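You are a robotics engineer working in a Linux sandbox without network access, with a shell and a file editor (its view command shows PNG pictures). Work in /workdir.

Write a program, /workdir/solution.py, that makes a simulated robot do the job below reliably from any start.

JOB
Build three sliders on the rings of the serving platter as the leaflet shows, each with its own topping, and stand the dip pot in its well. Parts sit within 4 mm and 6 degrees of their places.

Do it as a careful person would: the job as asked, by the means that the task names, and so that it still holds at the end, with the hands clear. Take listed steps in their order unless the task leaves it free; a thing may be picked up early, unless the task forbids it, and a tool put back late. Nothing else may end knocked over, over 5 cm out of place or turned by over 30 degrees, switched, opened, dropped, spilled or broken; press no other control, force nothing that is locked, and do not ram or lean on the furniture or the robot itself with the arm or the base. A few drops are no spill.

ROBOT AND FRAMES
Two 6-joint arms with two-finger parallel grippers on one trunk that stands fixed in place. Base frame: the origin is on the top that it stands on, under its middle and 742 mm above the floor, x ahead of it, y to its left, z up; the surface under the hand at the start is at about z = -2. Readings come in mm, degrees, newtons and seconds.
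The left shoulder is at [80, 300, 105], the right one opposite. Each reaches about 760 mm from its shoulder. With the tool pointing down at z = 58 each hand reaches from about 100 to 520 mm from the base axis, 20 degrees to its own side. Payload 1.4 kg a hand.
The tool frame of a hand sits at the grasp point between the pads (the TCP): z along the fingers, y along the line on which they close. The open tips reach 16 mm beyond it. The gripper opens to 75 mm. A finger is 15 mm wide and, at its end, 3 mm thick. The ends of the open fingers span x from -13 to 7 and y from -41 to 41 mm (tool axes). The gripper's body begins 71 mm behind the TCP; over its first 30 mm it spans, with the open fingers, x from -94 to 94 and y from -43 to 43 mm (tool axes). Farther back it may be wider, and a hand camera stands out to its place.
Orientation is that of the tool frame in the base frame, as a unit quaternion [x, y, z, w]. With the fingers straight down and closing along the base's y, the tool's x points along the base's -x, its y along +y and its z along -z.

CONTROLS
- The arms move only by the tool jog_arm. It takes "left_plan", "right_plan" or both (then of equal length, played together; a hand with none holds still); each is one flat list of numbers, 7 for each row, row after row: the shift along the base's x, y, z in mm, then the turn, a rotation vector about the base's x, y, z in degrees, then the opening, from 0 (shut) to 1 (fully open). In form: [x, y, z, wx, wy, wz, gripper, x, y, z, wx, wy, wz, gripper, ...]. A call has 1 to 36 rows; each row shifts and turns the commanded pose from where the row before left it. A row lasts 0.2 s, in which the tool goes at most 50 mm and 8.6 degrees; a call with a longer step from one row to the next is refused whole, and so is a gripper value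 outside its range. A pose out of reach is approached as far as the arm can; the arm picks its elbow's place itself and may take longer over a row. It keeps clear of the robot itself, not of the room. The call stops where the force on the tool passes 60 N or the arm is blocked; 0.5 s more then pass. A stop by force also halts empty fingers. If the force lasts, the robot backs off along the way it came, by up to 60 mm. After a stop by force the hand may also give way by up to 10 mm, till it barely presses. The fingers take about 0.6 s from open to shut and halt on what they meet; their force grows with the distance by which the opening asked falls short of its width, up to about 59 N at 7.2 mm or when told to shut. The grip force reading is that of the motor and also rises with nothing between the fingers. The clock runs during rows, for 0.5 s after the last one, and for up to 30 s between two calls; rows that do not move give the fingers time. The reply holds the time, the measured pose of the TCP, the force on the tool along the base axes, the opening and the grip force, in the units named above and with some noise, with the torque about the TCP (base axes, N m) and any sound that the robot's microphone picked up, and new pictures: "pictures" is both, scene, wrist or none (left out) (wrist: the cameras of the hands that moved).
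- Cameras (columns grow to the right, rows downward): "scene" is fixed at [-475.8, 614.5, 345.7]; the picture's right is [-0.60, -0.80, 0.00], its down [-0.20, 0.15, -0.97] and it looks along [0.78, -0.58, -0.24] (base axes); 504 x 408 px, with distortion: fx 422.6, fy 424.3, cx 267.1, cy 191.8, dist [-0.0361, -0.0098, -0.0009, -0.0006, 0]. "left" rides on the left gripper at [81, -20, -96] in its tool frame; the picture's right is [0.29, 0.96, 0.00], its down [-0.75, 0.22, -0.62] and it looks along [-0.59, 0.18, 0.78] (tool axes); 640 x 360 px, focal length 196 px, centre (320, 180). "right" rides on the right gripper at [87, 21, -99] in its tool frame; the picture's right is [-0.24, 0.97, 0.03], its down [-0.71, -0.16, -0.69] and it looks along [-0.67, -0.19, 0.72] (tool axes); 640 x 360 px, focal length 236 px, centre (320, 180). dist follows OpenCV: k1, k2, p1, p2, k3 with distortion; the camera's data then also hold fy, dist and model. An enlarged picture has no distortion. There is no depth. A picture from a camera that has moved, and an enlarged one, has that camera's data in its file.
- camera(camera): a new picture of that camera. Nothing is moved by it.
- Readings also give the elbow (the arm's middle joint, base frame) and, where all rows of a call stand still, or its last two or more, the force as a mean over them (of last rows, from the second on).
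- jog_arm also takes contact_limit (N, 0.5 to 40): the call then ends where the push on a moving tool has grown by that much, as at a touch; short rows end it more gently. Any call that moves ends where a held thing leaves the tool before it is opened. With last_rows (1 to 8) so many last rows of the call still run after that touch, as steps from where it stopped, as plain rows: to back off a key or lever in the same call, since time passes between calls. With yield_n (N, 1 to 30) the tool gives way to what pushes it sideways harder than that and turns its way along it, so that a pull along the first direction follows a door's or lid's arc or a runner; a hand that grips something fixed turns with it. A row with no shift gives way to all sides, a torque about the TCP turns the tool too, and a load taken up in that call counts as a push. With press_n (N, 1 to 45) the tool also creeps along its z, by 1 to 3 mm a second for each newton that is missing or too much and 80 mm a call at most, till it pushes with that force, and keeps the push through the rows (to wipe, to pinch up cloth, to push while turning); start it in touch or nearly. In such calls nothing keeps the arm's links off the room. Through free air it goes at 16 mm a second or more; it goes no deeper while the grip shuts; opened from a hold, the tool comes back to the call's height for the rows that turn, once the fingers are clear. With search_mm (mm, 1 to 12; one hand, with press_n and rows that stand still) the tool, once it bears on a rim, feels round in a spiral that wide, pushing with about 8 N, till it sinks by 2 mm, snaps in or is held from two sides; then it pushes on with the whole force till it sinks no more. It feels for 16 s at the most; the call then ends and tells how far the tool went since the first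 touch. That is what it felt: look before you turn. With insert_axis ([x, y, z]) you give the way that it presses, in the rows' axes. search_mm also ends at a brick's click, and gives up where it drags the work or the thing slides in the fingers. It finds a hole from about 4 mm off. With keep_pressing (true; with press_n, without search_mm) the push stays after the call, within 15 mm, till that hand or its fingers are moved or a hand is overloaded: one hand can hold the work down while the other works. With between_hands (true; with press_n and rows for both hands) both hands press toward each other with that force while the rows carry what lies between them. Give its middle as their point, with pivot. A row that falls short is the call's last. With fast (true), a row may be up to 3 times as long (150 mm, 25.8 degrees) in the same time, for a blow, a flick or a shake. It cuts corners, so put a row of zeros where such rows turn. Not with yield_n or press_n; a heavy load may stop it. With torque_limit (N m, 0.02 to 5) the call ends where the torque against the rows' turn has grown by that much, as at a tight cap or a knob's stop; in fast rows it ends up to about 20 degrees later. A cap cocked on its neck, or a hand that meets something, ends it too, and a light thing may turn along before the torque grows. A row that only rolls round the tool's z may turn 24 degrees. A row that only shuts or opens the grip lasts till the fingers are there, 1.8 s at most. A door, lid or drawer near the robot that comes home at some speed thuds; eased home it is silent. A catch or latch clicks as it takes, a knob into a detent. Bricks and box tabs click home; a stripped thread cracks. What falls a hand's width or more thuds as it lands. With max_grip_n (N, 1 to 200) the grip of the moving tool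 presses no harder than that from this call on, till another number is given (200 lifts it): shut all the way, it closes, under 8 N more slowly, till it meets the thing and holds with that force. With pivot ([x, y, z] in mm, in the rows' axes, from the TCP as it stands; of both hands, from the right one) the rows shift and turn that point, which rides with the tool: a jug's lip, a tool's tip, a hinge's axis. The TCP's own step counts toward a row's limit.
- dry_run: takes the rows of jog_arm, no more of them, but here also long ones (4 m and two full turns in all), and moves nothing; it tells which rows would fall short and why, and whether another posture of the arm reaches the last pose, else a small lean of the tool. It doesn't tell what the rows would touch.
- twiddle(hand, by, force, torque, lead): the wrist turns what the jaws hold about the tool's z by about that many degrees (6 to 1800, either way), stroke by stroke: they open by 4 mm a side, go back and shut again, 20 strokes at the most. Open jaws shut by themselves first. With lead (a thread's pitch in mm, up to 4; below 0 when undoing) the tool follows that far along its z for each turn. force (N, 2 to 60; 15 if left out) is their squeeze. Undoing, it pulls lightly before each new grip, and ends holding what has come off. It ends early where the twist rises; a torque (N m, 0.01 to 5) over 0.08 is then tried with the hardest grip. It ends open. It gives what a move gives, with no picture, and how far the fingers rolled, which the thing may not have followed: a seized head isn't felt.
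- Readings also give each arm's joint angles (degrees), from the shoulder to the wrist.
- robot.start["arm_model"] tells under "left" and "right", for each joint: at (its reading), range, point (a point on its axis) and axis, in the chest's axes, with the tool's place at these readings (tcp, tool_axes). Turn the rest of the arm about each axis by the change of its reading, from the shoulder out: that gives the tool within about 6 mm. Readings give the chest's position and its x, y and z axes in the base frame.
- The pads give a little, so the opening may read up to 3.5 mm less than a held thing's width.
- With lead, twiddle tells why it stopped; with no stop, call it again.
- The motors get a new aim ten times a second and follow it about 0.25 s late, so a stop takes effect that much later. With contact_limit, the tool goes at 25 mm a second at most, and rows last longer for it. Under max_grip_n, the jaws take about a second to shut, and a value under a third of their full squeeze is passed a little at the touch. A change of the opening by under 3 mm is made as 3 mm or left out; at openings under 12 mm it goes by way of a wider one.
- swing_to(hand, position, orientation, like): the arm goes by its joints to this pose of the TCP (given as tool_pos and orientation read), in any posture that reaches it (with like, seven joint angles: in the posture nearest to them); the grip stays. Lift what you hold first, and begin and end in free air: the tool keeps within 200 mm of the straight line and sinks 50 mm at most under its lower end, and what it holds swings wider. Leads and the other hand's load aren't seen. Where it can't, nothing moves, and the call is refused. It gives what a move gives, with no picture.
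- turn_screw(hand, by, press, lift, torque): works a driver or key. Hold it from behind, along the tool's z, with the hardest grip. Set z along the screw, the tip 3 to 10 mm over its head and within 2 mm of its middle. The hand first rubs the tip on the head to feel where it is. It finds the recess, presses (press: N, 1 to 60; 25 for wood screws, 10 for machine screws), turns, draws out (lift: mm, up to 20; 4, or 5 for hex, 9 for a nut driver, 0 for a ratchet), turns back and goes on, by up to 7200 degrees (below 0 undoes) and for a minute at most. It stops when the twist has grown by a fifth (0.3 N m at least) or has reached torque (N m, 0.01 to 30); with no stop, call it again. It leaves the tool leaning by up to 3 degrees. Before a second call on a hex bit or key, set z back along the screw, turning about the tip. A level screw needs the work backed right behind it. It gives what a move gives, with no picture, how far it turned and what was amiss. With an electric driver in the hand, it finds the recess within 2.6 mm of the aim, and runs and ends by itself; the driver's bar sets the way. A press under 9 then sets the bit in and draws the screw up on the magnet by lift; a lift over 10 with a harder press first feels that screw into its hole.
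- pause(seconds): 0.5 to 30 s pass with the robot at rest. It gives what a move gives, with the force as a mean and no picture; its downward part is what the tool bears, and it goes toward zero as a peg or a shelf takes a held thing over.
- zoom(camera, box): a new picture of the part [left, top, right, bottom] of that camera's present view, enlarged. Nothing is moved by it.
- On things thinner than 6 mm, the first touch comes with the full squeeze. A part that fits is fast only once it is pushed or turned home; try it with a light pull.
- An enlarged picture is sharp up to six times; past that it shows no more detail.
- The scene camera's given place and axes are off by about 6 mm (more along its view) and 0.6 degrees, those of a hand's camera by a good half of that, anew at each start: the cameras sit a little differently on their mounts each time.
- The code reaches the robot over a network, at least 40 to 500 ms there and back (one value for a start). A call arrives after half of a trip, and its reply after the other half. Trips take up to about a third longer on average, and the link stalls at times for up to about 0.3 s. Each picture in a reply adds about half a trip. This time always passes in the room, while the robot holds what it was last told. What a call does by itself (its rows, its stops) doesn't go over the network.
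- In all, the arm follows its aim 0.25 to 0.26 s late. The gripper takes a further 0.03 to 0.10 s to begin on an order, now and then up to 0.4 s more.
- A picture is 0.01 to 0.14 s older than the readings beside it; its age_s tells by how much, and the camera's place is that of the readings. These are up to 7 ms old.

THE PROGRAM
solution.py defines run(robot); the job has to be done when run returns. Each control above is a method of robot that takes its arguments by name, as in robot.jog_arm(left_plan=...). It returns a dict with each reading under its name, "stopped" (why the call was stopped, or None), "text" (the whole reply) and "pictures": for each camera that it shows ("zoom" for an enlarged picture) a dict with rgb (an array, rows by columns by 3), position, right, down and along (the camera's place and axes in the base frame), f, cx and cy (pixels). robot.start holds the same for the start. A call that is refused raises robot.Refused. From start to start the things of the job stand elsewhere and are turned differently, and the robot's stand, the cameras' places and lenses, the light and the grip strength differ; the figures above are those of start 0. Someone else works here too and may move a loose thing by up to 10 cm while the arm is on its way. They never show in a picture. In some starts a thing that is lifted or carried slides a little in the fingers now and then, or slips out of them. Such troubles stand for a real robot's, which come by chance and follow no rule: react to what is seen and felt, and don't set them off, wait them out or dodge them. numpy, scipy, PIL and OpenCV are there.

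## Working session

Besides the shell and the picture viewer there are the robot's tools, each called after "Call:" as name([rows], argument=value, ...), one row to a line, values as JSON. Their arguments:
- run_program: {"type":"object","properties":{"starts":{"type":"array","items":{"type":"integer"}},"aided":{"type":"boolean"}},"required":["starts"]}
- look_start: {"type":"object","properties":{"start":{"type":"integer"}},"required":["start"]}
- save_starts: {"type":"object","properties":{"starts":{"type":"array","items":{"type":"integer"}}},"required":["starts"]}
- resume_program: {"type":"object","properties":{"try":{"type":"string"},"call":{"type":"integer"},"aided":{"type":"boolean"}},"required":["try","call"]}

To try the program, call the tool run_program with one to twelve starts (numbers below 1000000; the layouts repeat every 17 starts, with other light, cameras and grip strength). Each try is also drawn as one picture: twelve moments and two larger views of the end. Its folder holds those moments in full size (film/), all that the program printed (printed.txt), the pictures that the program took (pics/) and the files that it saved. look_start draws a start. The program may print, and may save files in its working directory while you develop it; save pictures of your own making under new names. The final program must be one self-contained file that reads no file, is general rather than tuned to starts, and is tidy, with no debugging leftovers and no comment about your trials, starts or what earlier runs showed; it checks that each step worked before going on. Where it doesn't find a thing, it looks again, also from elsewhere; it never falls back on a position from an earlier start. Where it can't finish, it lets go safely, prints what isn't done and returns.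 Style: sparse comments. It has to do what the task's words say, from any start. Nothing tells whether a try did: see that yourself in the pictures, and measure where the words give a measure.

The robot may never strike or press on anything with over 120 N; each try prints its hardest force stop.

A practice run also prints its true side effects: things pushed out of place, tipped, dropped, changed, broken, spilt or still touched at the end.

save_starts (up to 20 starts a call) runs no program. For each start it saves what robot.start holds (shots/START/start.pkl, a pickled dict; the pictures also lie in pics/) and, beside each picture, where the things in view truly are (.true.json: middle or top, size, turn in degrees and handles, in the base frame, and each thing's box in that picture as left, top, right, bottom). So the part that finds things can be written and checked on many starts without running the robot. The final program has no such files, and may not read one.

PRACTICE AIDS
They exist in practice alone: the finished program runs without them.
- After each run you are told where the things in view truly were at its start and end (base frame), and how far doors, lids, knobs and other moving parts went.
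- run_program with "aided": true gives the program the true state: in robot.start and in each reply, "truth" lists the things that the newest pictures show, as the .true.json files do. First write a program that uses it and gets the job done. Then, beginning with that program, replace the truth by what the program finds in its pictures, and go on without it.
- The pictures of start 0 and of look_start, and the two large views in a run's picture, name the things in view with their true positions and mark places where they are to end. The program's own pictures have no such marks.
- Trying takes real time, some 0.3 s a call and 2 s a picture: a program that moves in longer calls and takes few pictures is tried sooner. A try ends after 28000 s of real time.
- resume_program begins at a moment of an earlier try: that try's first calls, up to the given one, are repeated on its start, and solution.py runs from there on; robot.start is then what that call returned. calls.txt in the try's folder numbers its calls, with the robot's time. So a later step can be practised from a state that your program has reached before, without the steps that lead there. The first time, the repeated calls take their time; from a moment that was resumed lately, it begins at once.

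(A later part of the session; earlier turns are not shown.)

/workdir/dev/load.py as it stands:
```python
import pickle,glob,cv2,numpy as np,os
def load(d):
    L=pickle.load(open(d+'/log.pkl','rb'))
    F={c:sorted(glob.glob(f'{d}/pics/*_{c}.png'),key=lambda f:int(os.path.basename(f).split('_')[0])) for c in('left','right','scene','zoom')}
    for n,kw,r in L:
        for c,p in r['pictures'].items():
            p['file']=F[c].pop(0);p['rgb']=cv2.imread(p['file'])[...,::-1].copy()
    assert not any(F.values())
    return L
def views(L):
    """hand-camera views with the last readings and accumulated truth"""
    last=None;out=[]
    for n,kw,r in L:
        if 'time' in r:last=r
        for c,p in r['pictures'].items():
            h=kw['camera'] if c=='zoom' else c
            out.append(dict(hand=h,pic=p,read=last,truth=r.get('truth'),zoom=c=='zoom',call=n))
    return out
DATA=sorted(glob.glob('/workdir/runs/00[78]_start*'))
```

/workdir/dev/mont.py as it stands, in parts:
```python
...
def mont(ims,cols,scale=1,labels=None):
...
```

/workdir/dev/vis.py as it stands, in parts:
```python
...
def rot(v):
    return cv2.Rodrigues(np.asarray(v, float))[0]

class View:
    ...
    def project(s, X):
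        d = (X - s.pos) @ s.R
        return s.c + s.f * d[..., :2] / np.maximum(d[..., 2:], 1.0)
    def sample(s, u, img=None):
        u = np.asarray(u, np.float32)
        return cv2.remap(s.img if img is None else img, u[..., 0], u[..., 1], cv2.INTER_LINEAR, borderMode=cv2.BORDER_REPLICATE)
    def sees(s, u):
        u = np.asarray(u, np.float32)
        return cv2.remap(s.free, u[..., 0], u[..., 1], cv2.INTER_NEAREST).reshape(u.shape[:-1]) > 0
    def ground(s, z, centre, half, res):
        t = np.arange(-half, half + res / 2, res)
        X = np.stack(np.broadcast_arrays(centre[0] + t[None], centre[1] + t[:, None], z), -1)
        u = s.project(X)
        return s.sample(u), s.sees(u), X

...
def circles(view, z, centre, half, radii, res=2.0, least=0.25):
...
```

View /workdir/dev/m1.png

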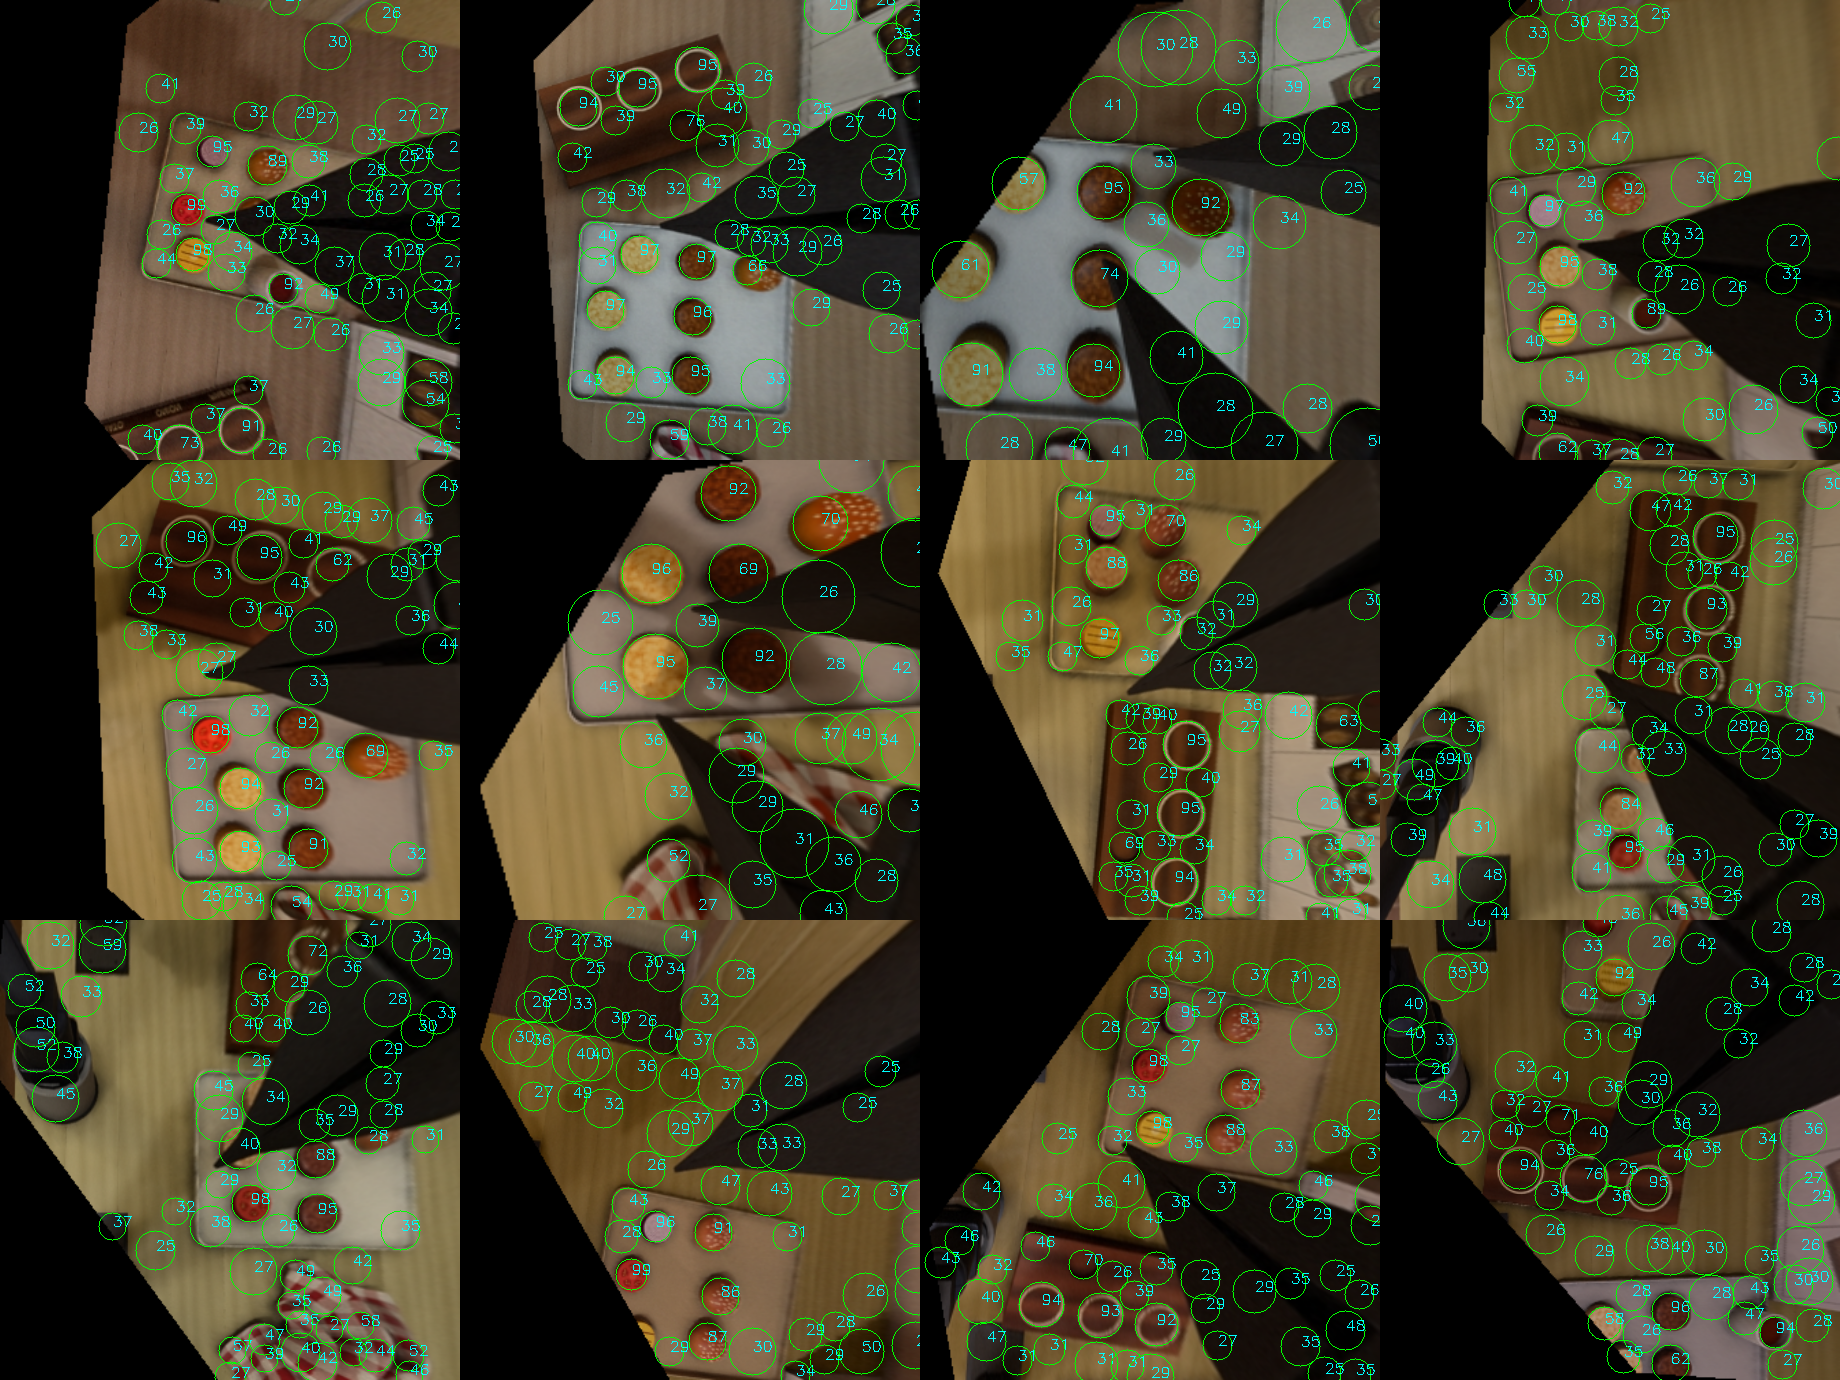

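```bash
cd /workdir && cat >> dev/vis.py <<'E'

PROFILE = {
    'bottom': [(26.5, 0), (28.5, 2.5), (29, 6), (29, 14.5), (28.3, 16)],
    'patty': [(25.5, 0), (27.5, 2), (28, 5), (28, 9), (27.5, 12), (25.5, 14)],
    'tomato': [(25, 0), (26, 2), (26, 8), (25, 10)],
    'onion': [(24, 0), (25, 2), (25, 8), (24, 10)],
    'pineapple': [(26.8, 0), (27.5, 1.5), (27.5, 9.5), (26.8, 11)],
    'top': [(27.5, 0), (29, 3), (29, 9), (27.5, 14.5), (24, 19.5), (19, 23.5), (12, 26.5), (4, 28)],
    'pot': [(22.5, 0), (24, 2), (26, 35), (25.2, 36)],
}
RIM = {'bottom': (28.3, 16), 'tomato': (25.2, 10), 'onion': (22.8, 10), 'pineapple': (26.8, 11), 'pot': (23.8, 35.3)}
RINGS = np.array([[-95., -32], [0, -32], [95, -32]]); RING_R = 33.
WELL = np.array([48., 45]); WELL_R = 26.
BOARD = np.array([150., 80])

def circle(r, z, n, centre=(0, 0)):
    a = (np.arange(n) + 0.5) * 2 * np.pi / n
    e = np.column_stack([np.cos(a), np.sin(a), 0 * a])
    return e * r + [*centre, z], e[:, [1, 0, 2]] * [-1, 1, 0]
CLOUD = {}
def mkcloud():
    for k, v in PROFILE.items(): CLOUD[k] = np.vstack([circle(r, z, 90)[0] for r, z in v])
mkcloud()

def contour(view, kind, p, R, s):
    """points, tangents (own frame, unit scale), tag"""
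    out = []
    if kind == 'ring':
        out.append((*circle(RING_R, 0, 48), 'ring'))
    elif kind == 'platter':
        out += [(*circle(RING_R, 0, 48, c), 'ring') for c in RINGS]
        out.append((*circle(WELL_R, 0, 32, WELL), 'well'))
        C = np.array([[-1, -1, 0], [1, -1, 0], [1, 1, 0], [-1, 1, 0]]) * [*BOARD, 0]
        for a, b in zip(C, np.roll(C, -1, 0)):
            t = np.linspace(0.04, 0.96, int(np.linalg.norm(b - a) / 12))[:, None]
            out.append((a + t * (b - a), (b - a) / 300 + 0 * t, 'board'))
    else:
        P = CLOUD[kind]
        u = view.project(p + s * P @ R.T)
        i = cv2.convexHull(np.float32(u), returnPoints=False)[:, 0]
        i = np.r_[i, i[0]]
        l = np.r_[0, np.cumsum(np.linalg.norm(np.diff(u[i], axis=0), axis=1))]
        at = lambda t: np.column_stack([np.interp(t % 1 * l[-1], l, P[i, k]) for k in range(3)])
        t = np.arange(72) / 72
        out.append((at(t), (at(t + 0.006) - at(t - 0.006)) * 0.5, 'hull'))
        if kind in RIM:
            Q, T = circle(*RIM[kind], 64)
            eye = (view.pos - p) @ R / s
            near = (Q[:, :2] @ eye[:2] > RIM[kind][0] * (RIM[kind][0] + 0.25 * np.linalg.norm(eye))) | (kind in ('onion',))
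            out.append((Q[near], T[near], 'rim'))
    return np.vstack([o[0] for o in out]), np.vstack([o[1] for o in out]), np.concatenate([[o[2]] * len(o[0]) for o in out])

def strength(view, u, n, ridge, step, count, width):
    """edge strength along the normals, at offsets -count..count times step (px, per line)"""
    pad = 8
    t = np.arange(-count - pad, count + pad + 1)
    at = u[:, None] + (t[None] * step[:, None])[..., None] * n[:, None]
    side = n[:, ::-1] * [1, -1] * width[:, None]
    S = np.mean([view.sample(at + k * side[:, None]) for k in (-1, -.5, 0, .5, 1)], 0)
    from scipy.ndimage import gaussian_filter1d as G
    mean = G(S, 3, axis=1) + 12
    level = np.linalg.norm(mean, axis=2)
    g = G(S, 1.6, axis=1, order=1) * 4
    along = (g * mean).sum(2) / level
    edge = np.sqrt(9 * np.maximum((g * g).sum(2) - along ** 2, 0) + along ** 2)
    line = np.maximum(-G(S.sum(2), 2.4, axis=1, order=2), 0) * 9
    raw = np.where(ridge[:, None], line, edge)
    return raw[:, pad:-pad], (raw / level)[:, pad:-pad]

def fit(view, kind, p, R, s, reach=8.0, tilt=2.0, depth=None):
    p0, R0 = p, R
    ray = (p - view.pos) / np.linalg.norm(p - view.pos)
    depth = depth or reach
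    prior = np.zeros((6, 6))
    prior[:3, :3] = np.linalg.inv(reach ** 2 * np.eye(3) + depth ** 2 * np.outer(ray, ray))
    prior[3:, 3:] = np.eye(3) / np.radians(tilt) ** 2
    for it, tol in enumerate((reach, 2.0, 1.2, 0.8)):
        P, T, tag = contour(view, kind, p, R, s)
        X = p + s * P @ R.T
        u = view.project(X)
        d = (X - view.pos) @ view.R
        n = (view.project(X + T @ R.T) - view.project(X - T @ R.T))[:, ::-1] * [1, -1]
        n /= np.linalg.norm(n, axis=1)[:, None] + 1e-9
        ok = view.sees(u + 3 * n) & view.sees(u - 3 * n) & (d[:, 2] > 30)
        if ok.sum() < 15: return None
        seen = ok.mean()
        P, X, u, d, n, tag = P[ok], X[ok], u[ok], d[ok], n[ok], tag[ok]
        g = np.column_stack([n, -(n * d[:, :2]).sum(1) / d[:, 2]]) * (view.f / d[:, 2:]) @ view.R.T
        px = np.linalg.norm(g, axis=1)
        J = np.hstack([g, np.cross(X - p, g)])
        step = np.maximum(0.3 * px, 0.5)
        count = int((1.5 * tol + 1) / 0.3)
        raw, E = strength(view, u, n, tag == 'ring', step, count, 1.2 * px)
        E = E ** 2 / (E ** 2 + 0.25 ** 2)
        rows = np.arange(len(u))
        if it == 0:
            e1 = np.cross(ray, view.R[:, 0]); e1 /= np.linalg.norm(e1)
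            t = np.arange(-int(reach / 0.8), int(reach / 0.8) + 1) * 0.8
            D = np.stack(np.meshgrid(t, t, np.linspace(-depth, depth, 9)), -1).reshape(-1, 3) @ np.array([e1, np.cross(ray, e1), ray])
            k = np.clip(np.rint(D @ g.T / step).astype(int) + count, 0, 2 * count)
            p = p + D[np.argmax(E[rows, k].mean(1) - 0.02 * np.einsum('ij,jk,ik->i', D, prior[:3, :3], D))]
            continue
        off = np.arange(-count, count + 1)[None] * step[:, None]
        tolpx = np.maximum(tol * px, tol * 1.2)
        peak = np.zeros_like(E)
        peak[:, 1:-1] = (raw[:, 1:-1] > raw[:, :-2]) & (raw[:, 1:-1] >= raw[:, 2:])
        score = peak * E * np.exp(-0.5 * (off / tolpx[:, None] / 1.5) ** 2)
        k = np.clip(score.argmax(1), 1, 2 * count - 1)
        a, b, c = raw[rows, k - 1], raw[rows, k], raw[rows, k + 1]
        m = off[rows, k] + step * np.clip(0.5 * (a - c) / np.minimum(a - 2 * b + c, -1e-9), -1, 1)
        q = (E * peak)[rows, k] * np.where((tag == 'board') | (tag == 'well'), 0.15, 1)
        sigma = np.hypot(0.4, 0.35 * px)
        x0 = np.r_[p - p0, Rotation.from_matrix(R @ R0.T).as_rotvec()]
        x = np.zeros(6)
        for _ in range(5):
            r = m - J @ x
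            w = q / sigma ** 2 / (1 + (r / tolpx / 0.7) ** 2) ** 2
            H = J.T @ (w[:, None] * J)
            x = np.linalg.solve(H + prior, J.T @ (w * m) - prior @ x0)
        p, R = p + x[:3], rot(x[3:]) @ R
    r = m - J @ x
    good = (np.abs(r) < tolpx) & ((E * peak)[rows, k] > 0.2)
    return dict(kind=kind, p=p, R=R, H=H, seen=seen, good=good.mean(), P=P, u=u + m[:, None] * n, n=n, w=w, tag=tag, inl=good, r=r / px, px=px)
E
cat > dev/t1.py <<'E'
import sys,time,json; sys.path.insert(0,'dev')
from load import *; from mont import mont; import vis; from vis import *
from scipy.optimize import least_squares
np.set_printoptions(precision=2,suppress=True,linewidth=200)
def pic(f):
    p=json.load(open(f[:-3]+'json'));p['rgb']=cv2.imread(f)[...,::-1];return p
def draw(im,v,F,s,k=1):
    P,T,tag=contour(v,F['kind'],F['p'],F['R'],s)
    for u in v.project(F['p']+s*P@F['R'].T): cv2.circle(im,tuple(map(int,((u+.5)*k-.5)*16)),12,(255,128,0),-1,cv2.LINE_AA,4)
    for u,g in zip(F['u'],F['inl']): cv2.circle(im,tuple(map(int,((u+.5)*k-.5)*16)),12,(0,255,0) if g else (0,0,255),-1,cv2.LINE_AA,4)
if __name__=='__main__':
    v=View(pic('runs/003_start3/pics/006_zoom.png'));s=308/300
    p=np.array([344,-207,17.5]);R=rot([0,0,np.radians(95)])
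    img,ok,X=v.ground(17.5,p,170,0.5)
    C,_=circles(v,17.5,p,170,np.arange(22,40,.5),1.0)
    for c in C[:4]: print(c[0],(c[1]-p)@R/s,c[2]/s)
    for it in range(3):
        F=fit(v,'platter',p,R,s,10,0.3);p,R=F['p'],F['R']
        d=np.c_[(F['u']-v.c)/v.f,np.ones(len(F['u']))]@v.R.T@R;o=(v.pos-p)@R;Q=(o+d*(-o[2]/d[:,2:]))[:,:2]/s
        b=F['tag']=='board';E=[np.median(Q[b&(F['P'][:,a]==sg*BOARD[a]),a]) for a in(0,1) for sg in(-1,1)];print(np.array(E));mid=np.array([E[0]+E[1],E[2]+E[3]])/2
        for c,tg in [(c,'ring') for c in vis.RINGS]+[(vis.WELL,'well')]:
            m=(F['tag']==tg)&(np.linalg.norm(F['P'][:,:2]-c,axis=1)<40)
            r=least_squares(lambda x:np.linalg.norm(Q[m]-mid-x[:2],axis=1)-x[2],[*c,30],loss='cauchy',f_scale=.3);print(tg,r.x,np.median(abs(r.fun)));c[:]=r.x[:2]
            if tg=='ring':vis.RING_R=r.x[2]
            else: vis.WELL_R=r.x[2]
    im=np.uint8(v.img[...,::-1]).copy();draw(im,v,F,s);ims=[im]
    s=286/300
    for i,(k,xy) in enumerate(zip('bottom patty tomato onion pineapple top pot top'.split(),([190,341],[300,359],[246,-246],[271,-330],[254,-163],[396,-298],[384,-224],[409,385]))):
        v=View(pic('runs/009_start22/pics/%03d_zoom.png'%(i+2)))
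        F=fit(v,k,np.array([*xy,3.]),np.eye(3),s,16,0.3,1);print(k,F['p'],F['good'])
        u=v.project(F['p']+[0,0,10]);h=int(40*F['px'].mean());kk=250/h
        im=cv2.resize(np.uint8(v.img[...,::-1]),None,fx=kk,fy=kk,interpolation=cv2.INTER_CUBIC);draw(im,v,F,s,kk)
        ims.append(cv2.getRectSubPix(im,(500,400),tuple(map(float,u*kk))))
    cv2.imwrite('dev/m1.png',mont(ims,3,1))
E
python3 dev/t1.py
```

```text
0.9273814 [-95.49 -29.78   0.  ] 33.116883116883116
0.90614545 [  2.3  -29.53   0.  ] 33.116883116883116
0.9044572 [ 99.05 -30.18   0.  ] 33.116883116883116
0.6884978 [50.99 46.38  0.  ] 23.863636363636363
[-149.31  149.84  -78.82   78.85]
ring [-95.88 -31.96  32.65] 0.17952007989573815
ring [ -0.48 -31.99  32.71] 0.15823121908042737
ring [ 95.15 -32.01  32.76] 0.14530240972658248
well [47.88 44.56 24.03] 0.14081772352556854
[-149.26  149.68  -78.74   78.67]
ring [-96.2  -31.94  32.64] 0.13802589892841155
ring [ -0.69 -31.96  32.69] 0.12354688185006069
ring [ 95.03 -31.96  32.74] 0.11826243499672628
well [47.62 44.49 23.96] 0.09796620184784643
[-149.66  149.57  -78.64   78.58]
ring [-96.25 -31.92  32.64] 0.1119324358297078
ring [ -0.64 -31.92  32.69] 0.0976759151197264
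ring [ 95.13 -31.91  32.72] 0.09424021254106307
well [47.66 44.44 23.96] 0.07171224999006398
bottom [192.06 374.13   3.4 ] 0.4489795918367347
patty [293.39 352.78  13.62] 0.4166666666666667
tomato [ 247.21 -244.79   15.37] 0.9175257731958762
onion [ 273.03 -322.93   10.14] 0.8529411764705882
pineapple [ 255.59 -159.5    15.84] 0.865979381443299
top [ 398.13 -301.57   12.67] 0.5277777777777778
pot [ 388.25 -215.86   10.37] 0.673469387755102
top [397.34 380.68   9.58] 0.3055555555555556
```

View /workdir/dev/m1.png

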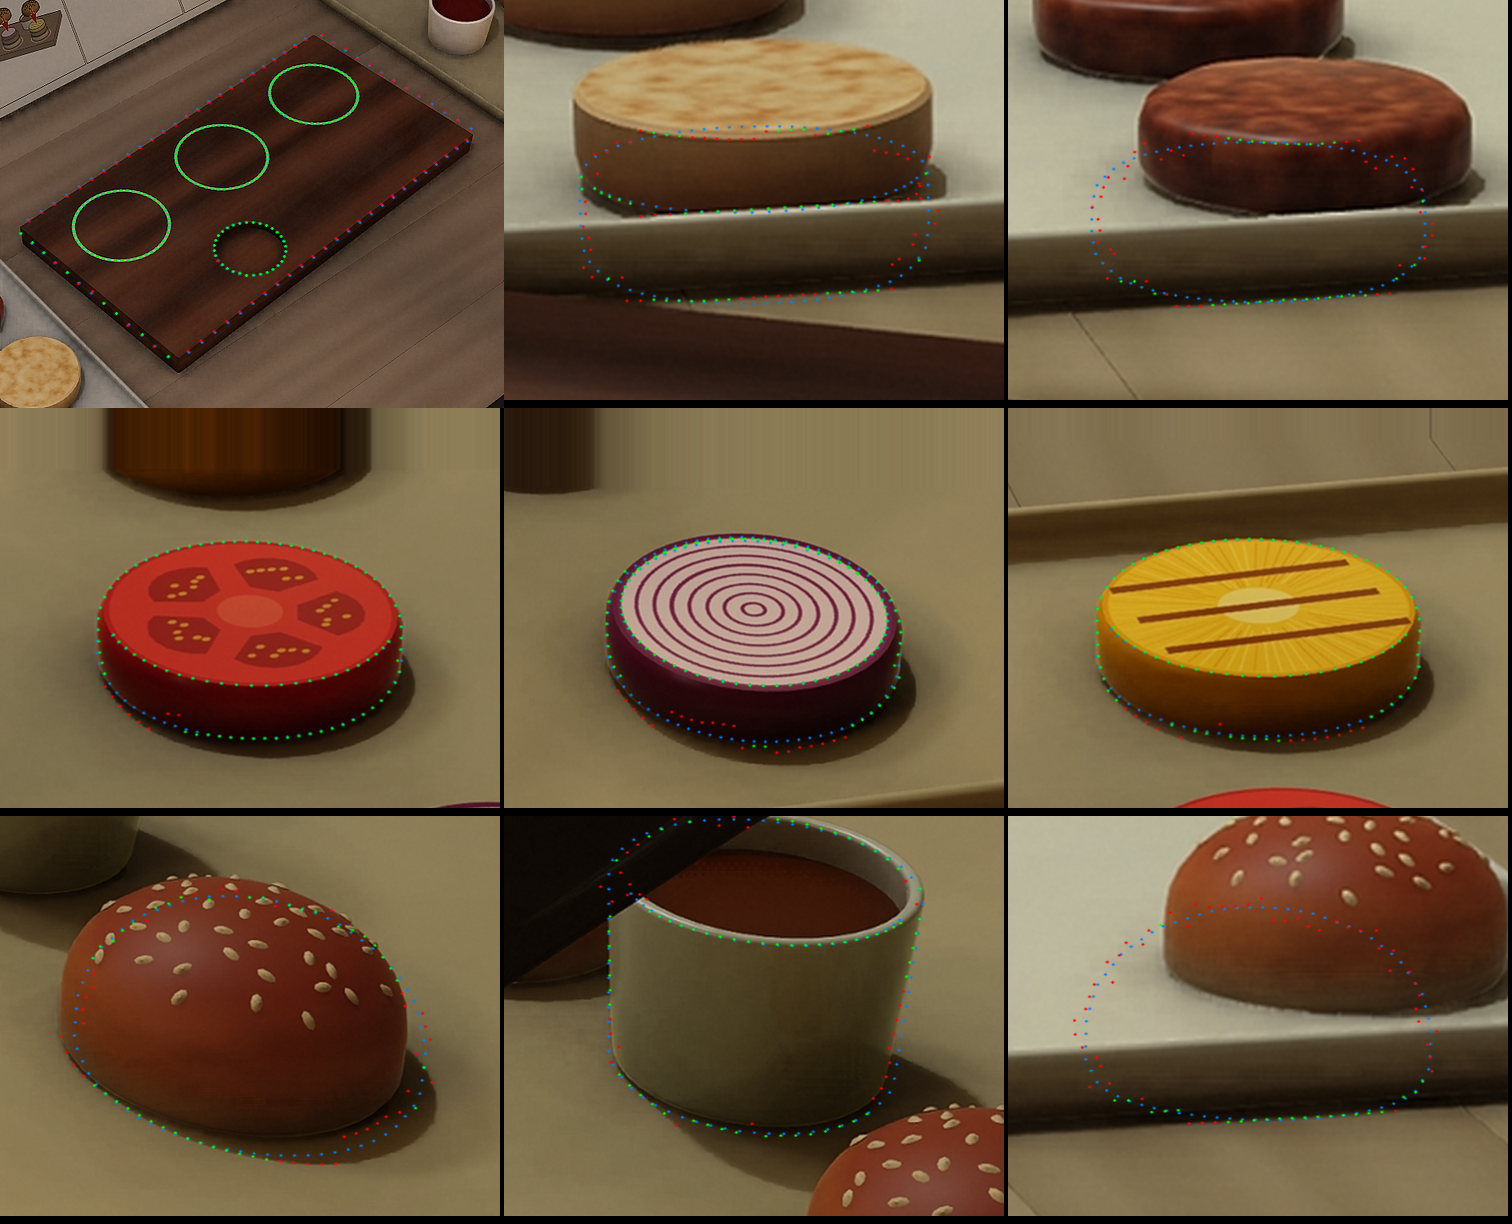

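```bash
cd /workdir && python3 - <<'E'
import re
s=open('dev/vis.py').read()
s=s.replace("RINGS = np.array([[-95., -32], [0, -32], [95, -32]]); RING_R = 33.","RINGS = np.array([[-96., -32], [0, -32], [96, -32]]); RING_R = 33.")
s=s.replace("WELL_R = 26.","WELL_R = 24.2")
s=s.replace("def strength(view, u, n, ridge, step","def strength(view, u, n, tag, step").replace("tag == 'ring', step","tag, step")
s=s.replace("""    edge = np.sqrt(9 * np.maximum((g * g).sum(2) - along ** 2, 0) + along ** 2)
""","""    grey = np.where(tag == 'hull', GREY, 1.0)[:, None]
    edge = np.sqrt(9 * np.maximum((g * g).sum(2) - along ** 2, 0) + (grey * along) ** 2)
    ridge = tag == 'ring'
""")
s=s.replace("E = E ** 2 / (E ** 2 + 0.25 ** 2)","E = E ** 2 / (E ** 2 + E0 ** 2)")
s=s.replace("PROFILE = {","GREY = 0.3\nE0 = 0.4\nPROFILE = {")
s=s.replace("'pot': [(22.5, 0), (24, 2), (26, 35), (25.2, 36)]","'pot': [(21.5, 0), (23, 2), (26, 35), (25.2, 36)]")
s=s.replace("out.append((at(t), (at(t + 0.006) - at(t - 0.006)) * 0.5, 'hull'))","out.append((at(t), (at(t + 0.006) - at(t - 0.006)) * 0.5, 'wall' if kind == 'pot' else 'hull'))")
open('dev/vis.py','w').write(s)
E
cat > dev/t2.py <<'E'
from t1 import *
s=286/300;ims=[]
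v=View(pic('runs/009_start22/pics/006_zoom.png'))
a=np.array([254,-163,3.])-v.pos;b=np.array([255.59,-159.5,15.84])-v.pos
Rc=rot(np.cross(b,a)/np.linalg.norm(a)/np.linalg.norm(b))
for i,(k,xy) in enumerate(zip('bottom patty tomato onion pineapple top pot top'.split(),([190,341],[300,359],[246,-246],[271,-330],[254,-163],[396,-298],[384,-224],[409,385]))):
    if k in('tomato','pineapple'):continue
    v=View(pic('runs/009_start22/pics/%03d_zoom.png'%(i+2)));v.R=Rc@v.R
    F=fit(v,k,np.array([*xy,3.]),np.eye(3),s,10,0.3,1);print(k,F['p'],F['good'])
    u=v.project(F['p']+[0,0,PROFILE[k][-1][1]/2]);h=int(33*F['px'].mean());kk=250/h
    im=cv2.resize(np.uint8(255*(v.img[...,::-1]/255)**.7),None,fx=kk,fy=kk,interpolation=cv2.INTER_CUBIC);draw(im,v,F,s,kk)
    ims.append(cv2.getRectSubPix(im,(500,460),tuple(map(float,u*kk))))
cv2.imwrite('dev/m1.png',mont(ims,3,1))
E
PYTHONPATH=dev python3 dev/t2.py
```

```text
Traceback (most recent call last):
  File "/workdir/dev/t2.py", line 1, in <module>
    from t1 import *
  File "/workdir/dev/t1.py", line 2, in <module>
    from load import *; from mont import mont; import vis; from vis import *
    ^^^^^^^^^^^^^^^^^^
  File "/workdir/dev/load.py", line 1, in <module>
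    import pickle,glob,cv2,numpy as np,os
ModuleNotFoundError: No module named 'cv2'
```

View /workdir/dev/m1.png

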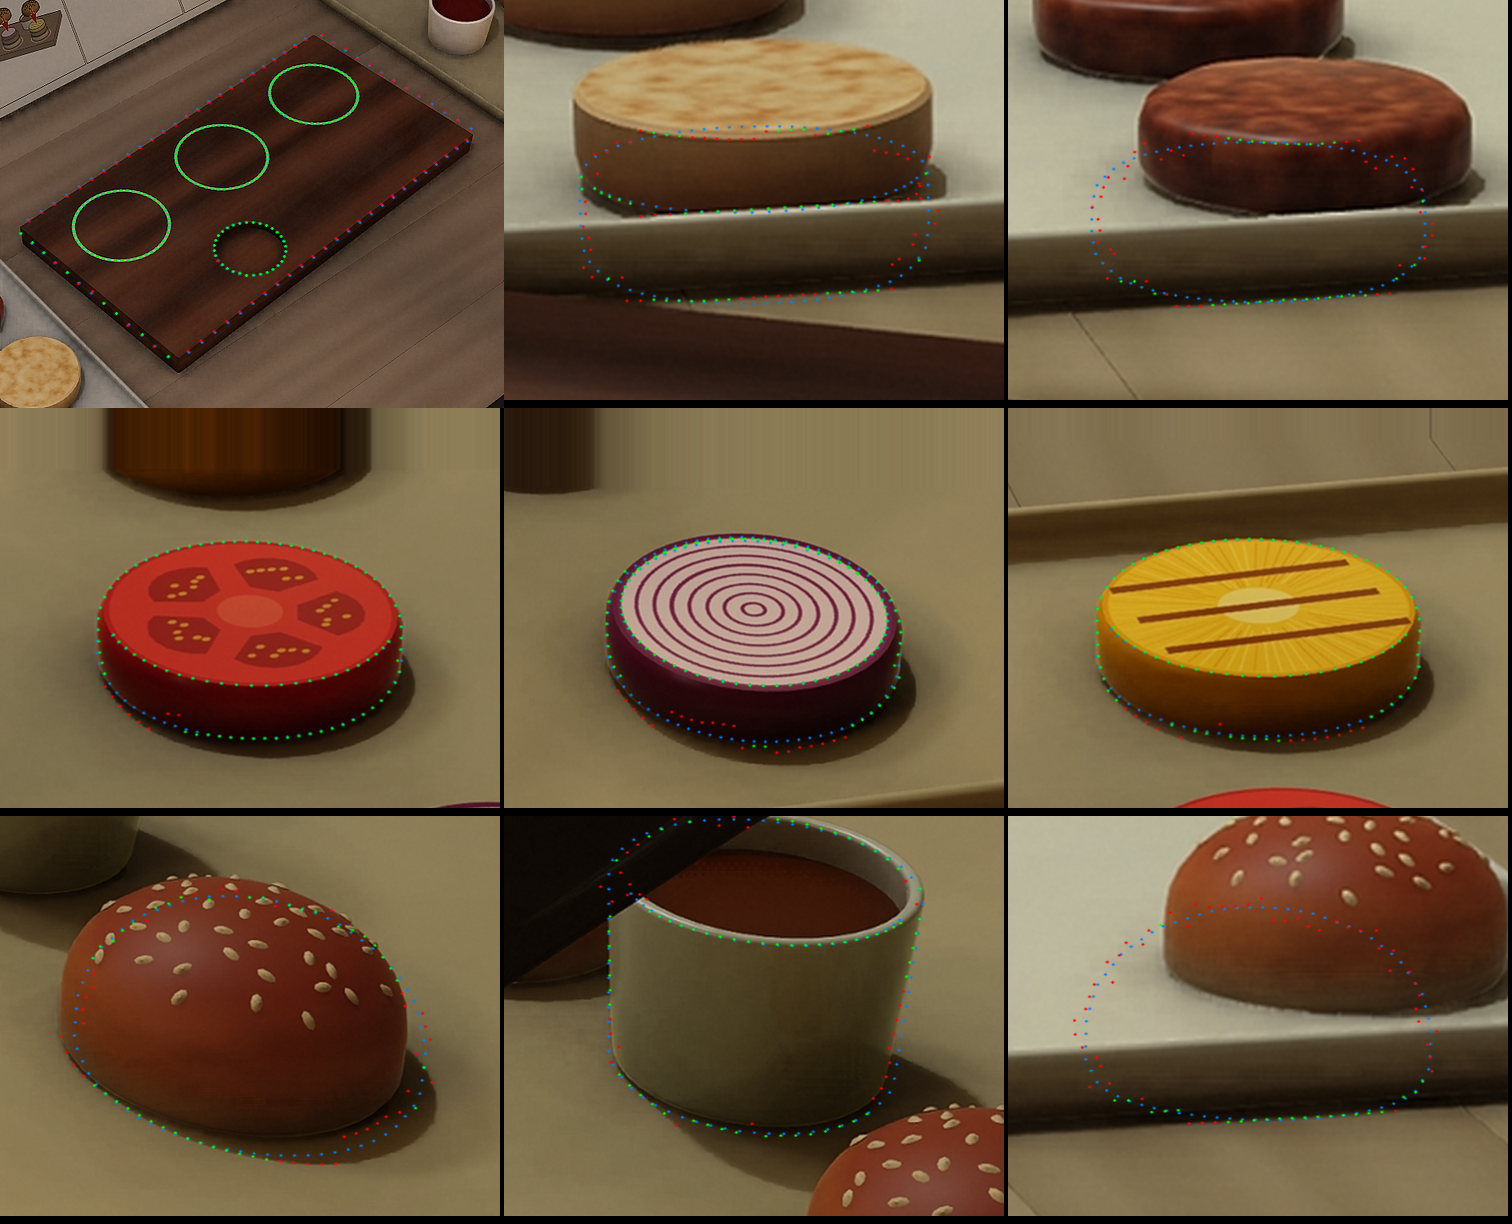

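```bash
cd /workdir && python3 dev/t2.py
```

```text
bottom [188.48 336.29   4.8 ] 0.8061224489795918
patty [300.97 369.44   0.85] 0.9305555555555556
onion [ 271.49 -327.41    0.64] 0.9485294117647058
top [ 393.54 -305.94    5.99] 0.6666666666666666
pot [ 383.94 -226.51    3.71] 0.5918367346938775
top [408.64 383.56   3.43] 0.8472222222222222
```

View /workdir/dev/m1.png

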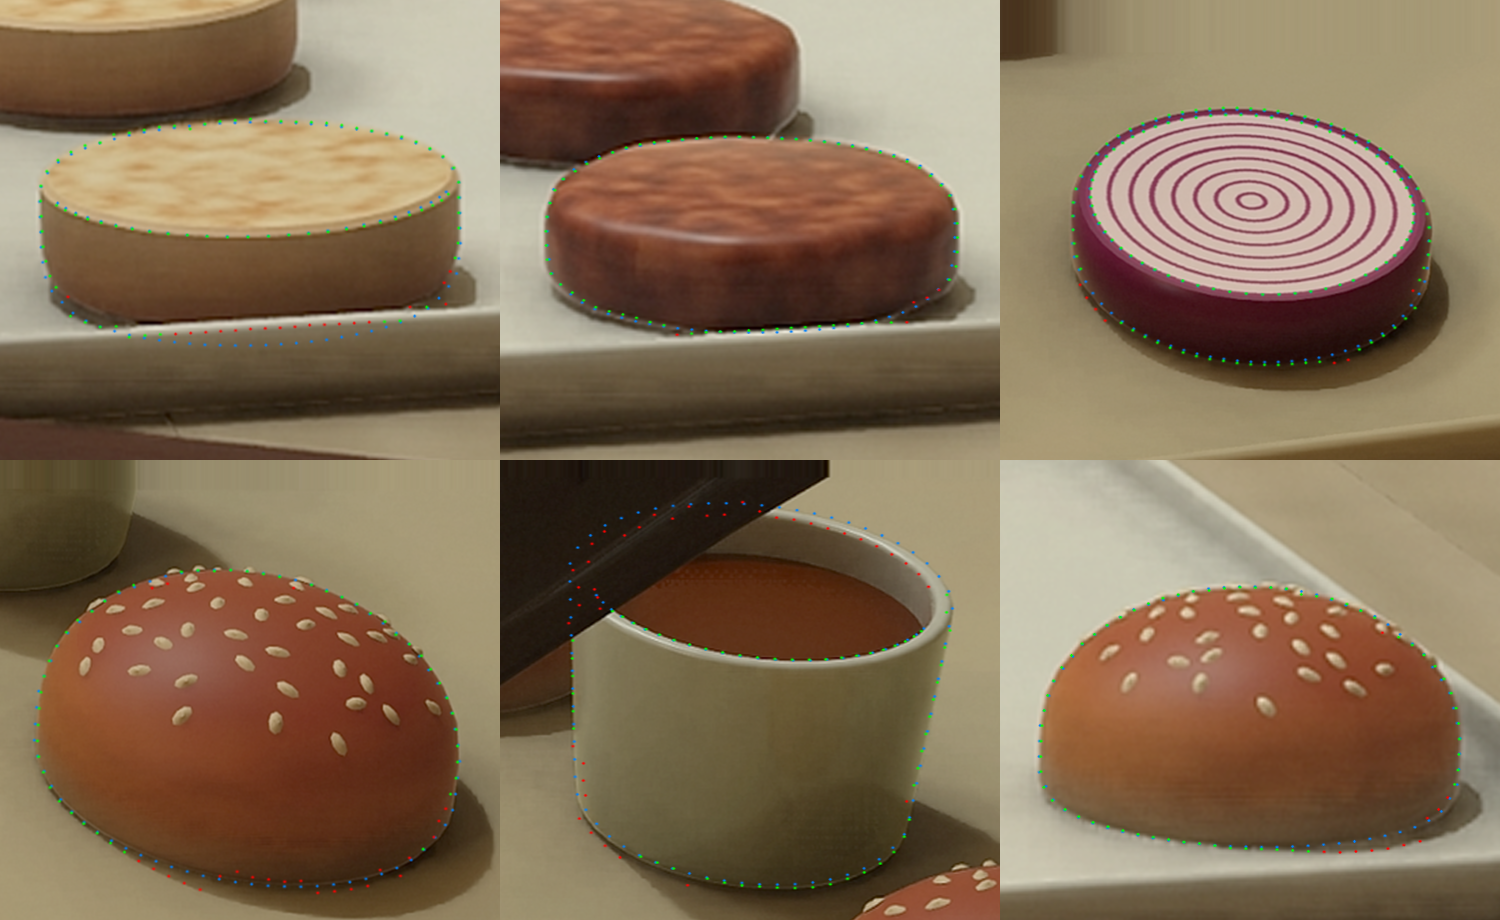

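```bash
cd /workdir && cat > dev/t3.py <<'E'
from t1 import *
FING=[(16,-4,3,2),(0,-15,6,6),(-20,-35,7,13),(-40,-70,8,20),(-50,-95,8,22),(-58,-95,8,22)]
def pts(w):
    return [np.array([[x,sg*(w/2+y),z] for x,y in((a,0),(b,0),(b,t),(a,t))]) for sg in(-1,1) for z,a,b,t in FING]
def toolview(V):
    v=View(V['pic']);r=V['read'];h=V['hand'];Rt=Rotation.from_quat(r[h+'_orientation']).as_matrix()
    v.pos=Rt.T@(v.pos-r[h+'_tool_pos']);v.R=Rt.T@v.R;return v,r[h+'_grip_width']
if __name__=='__main__':
  ims=[]
  for d,idx in((DATA[1],[12,14,15]),(DATA[2],[13,14,15]),(DATA[4],[3,14,15])):
    V=views(load(d))
    for i in idx:
        v,w=toolview(V[i]);im=np.uint8(255*(v.img[...,::-1]/255)**.5).copy()
        for P in pts(w): cv2.polylines(im,[np.int32(v.project(P)*16)],True,(0,255,0),1,cv2.LINE_AA,4)
        ims.append(im)
  cv2.imwrite('dev/m1.png',mont(ims,3,1))
  for d in DATA[:2]:
    for h in('left','right'):
        M=np.array([np.r_[toolview(V)[0].pos,Rotation.from_matrix(toolview(V)[0].R).as_rotvec(degrees=True)] for V in views(load(d)) if V['hand']==h]);print(M.mean(0),M.std(0))
E
python3 dev/t3.py
```

```text
[ 74.16 -15.76 -94.81 -34.23 -23.88  77.61] [0.16 0.17 0.17 0.05 0.06 0.06]
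[ 79.75  19.85 -95.08 -32.24 -38.57  92.81] [0.19 0.16 0.13 0.04 0.07 0.05]
[ 77.73 -15.46 -96.18 -33.89 -24.15  75.09] [0.22 0.21 0.18 0.08 0.07 0.05]
[ 82.09  19.44 -93.05 -29.74 -39.29  95.02] [0.19 0.16 0.14 0.04 0.06 0.04]
```

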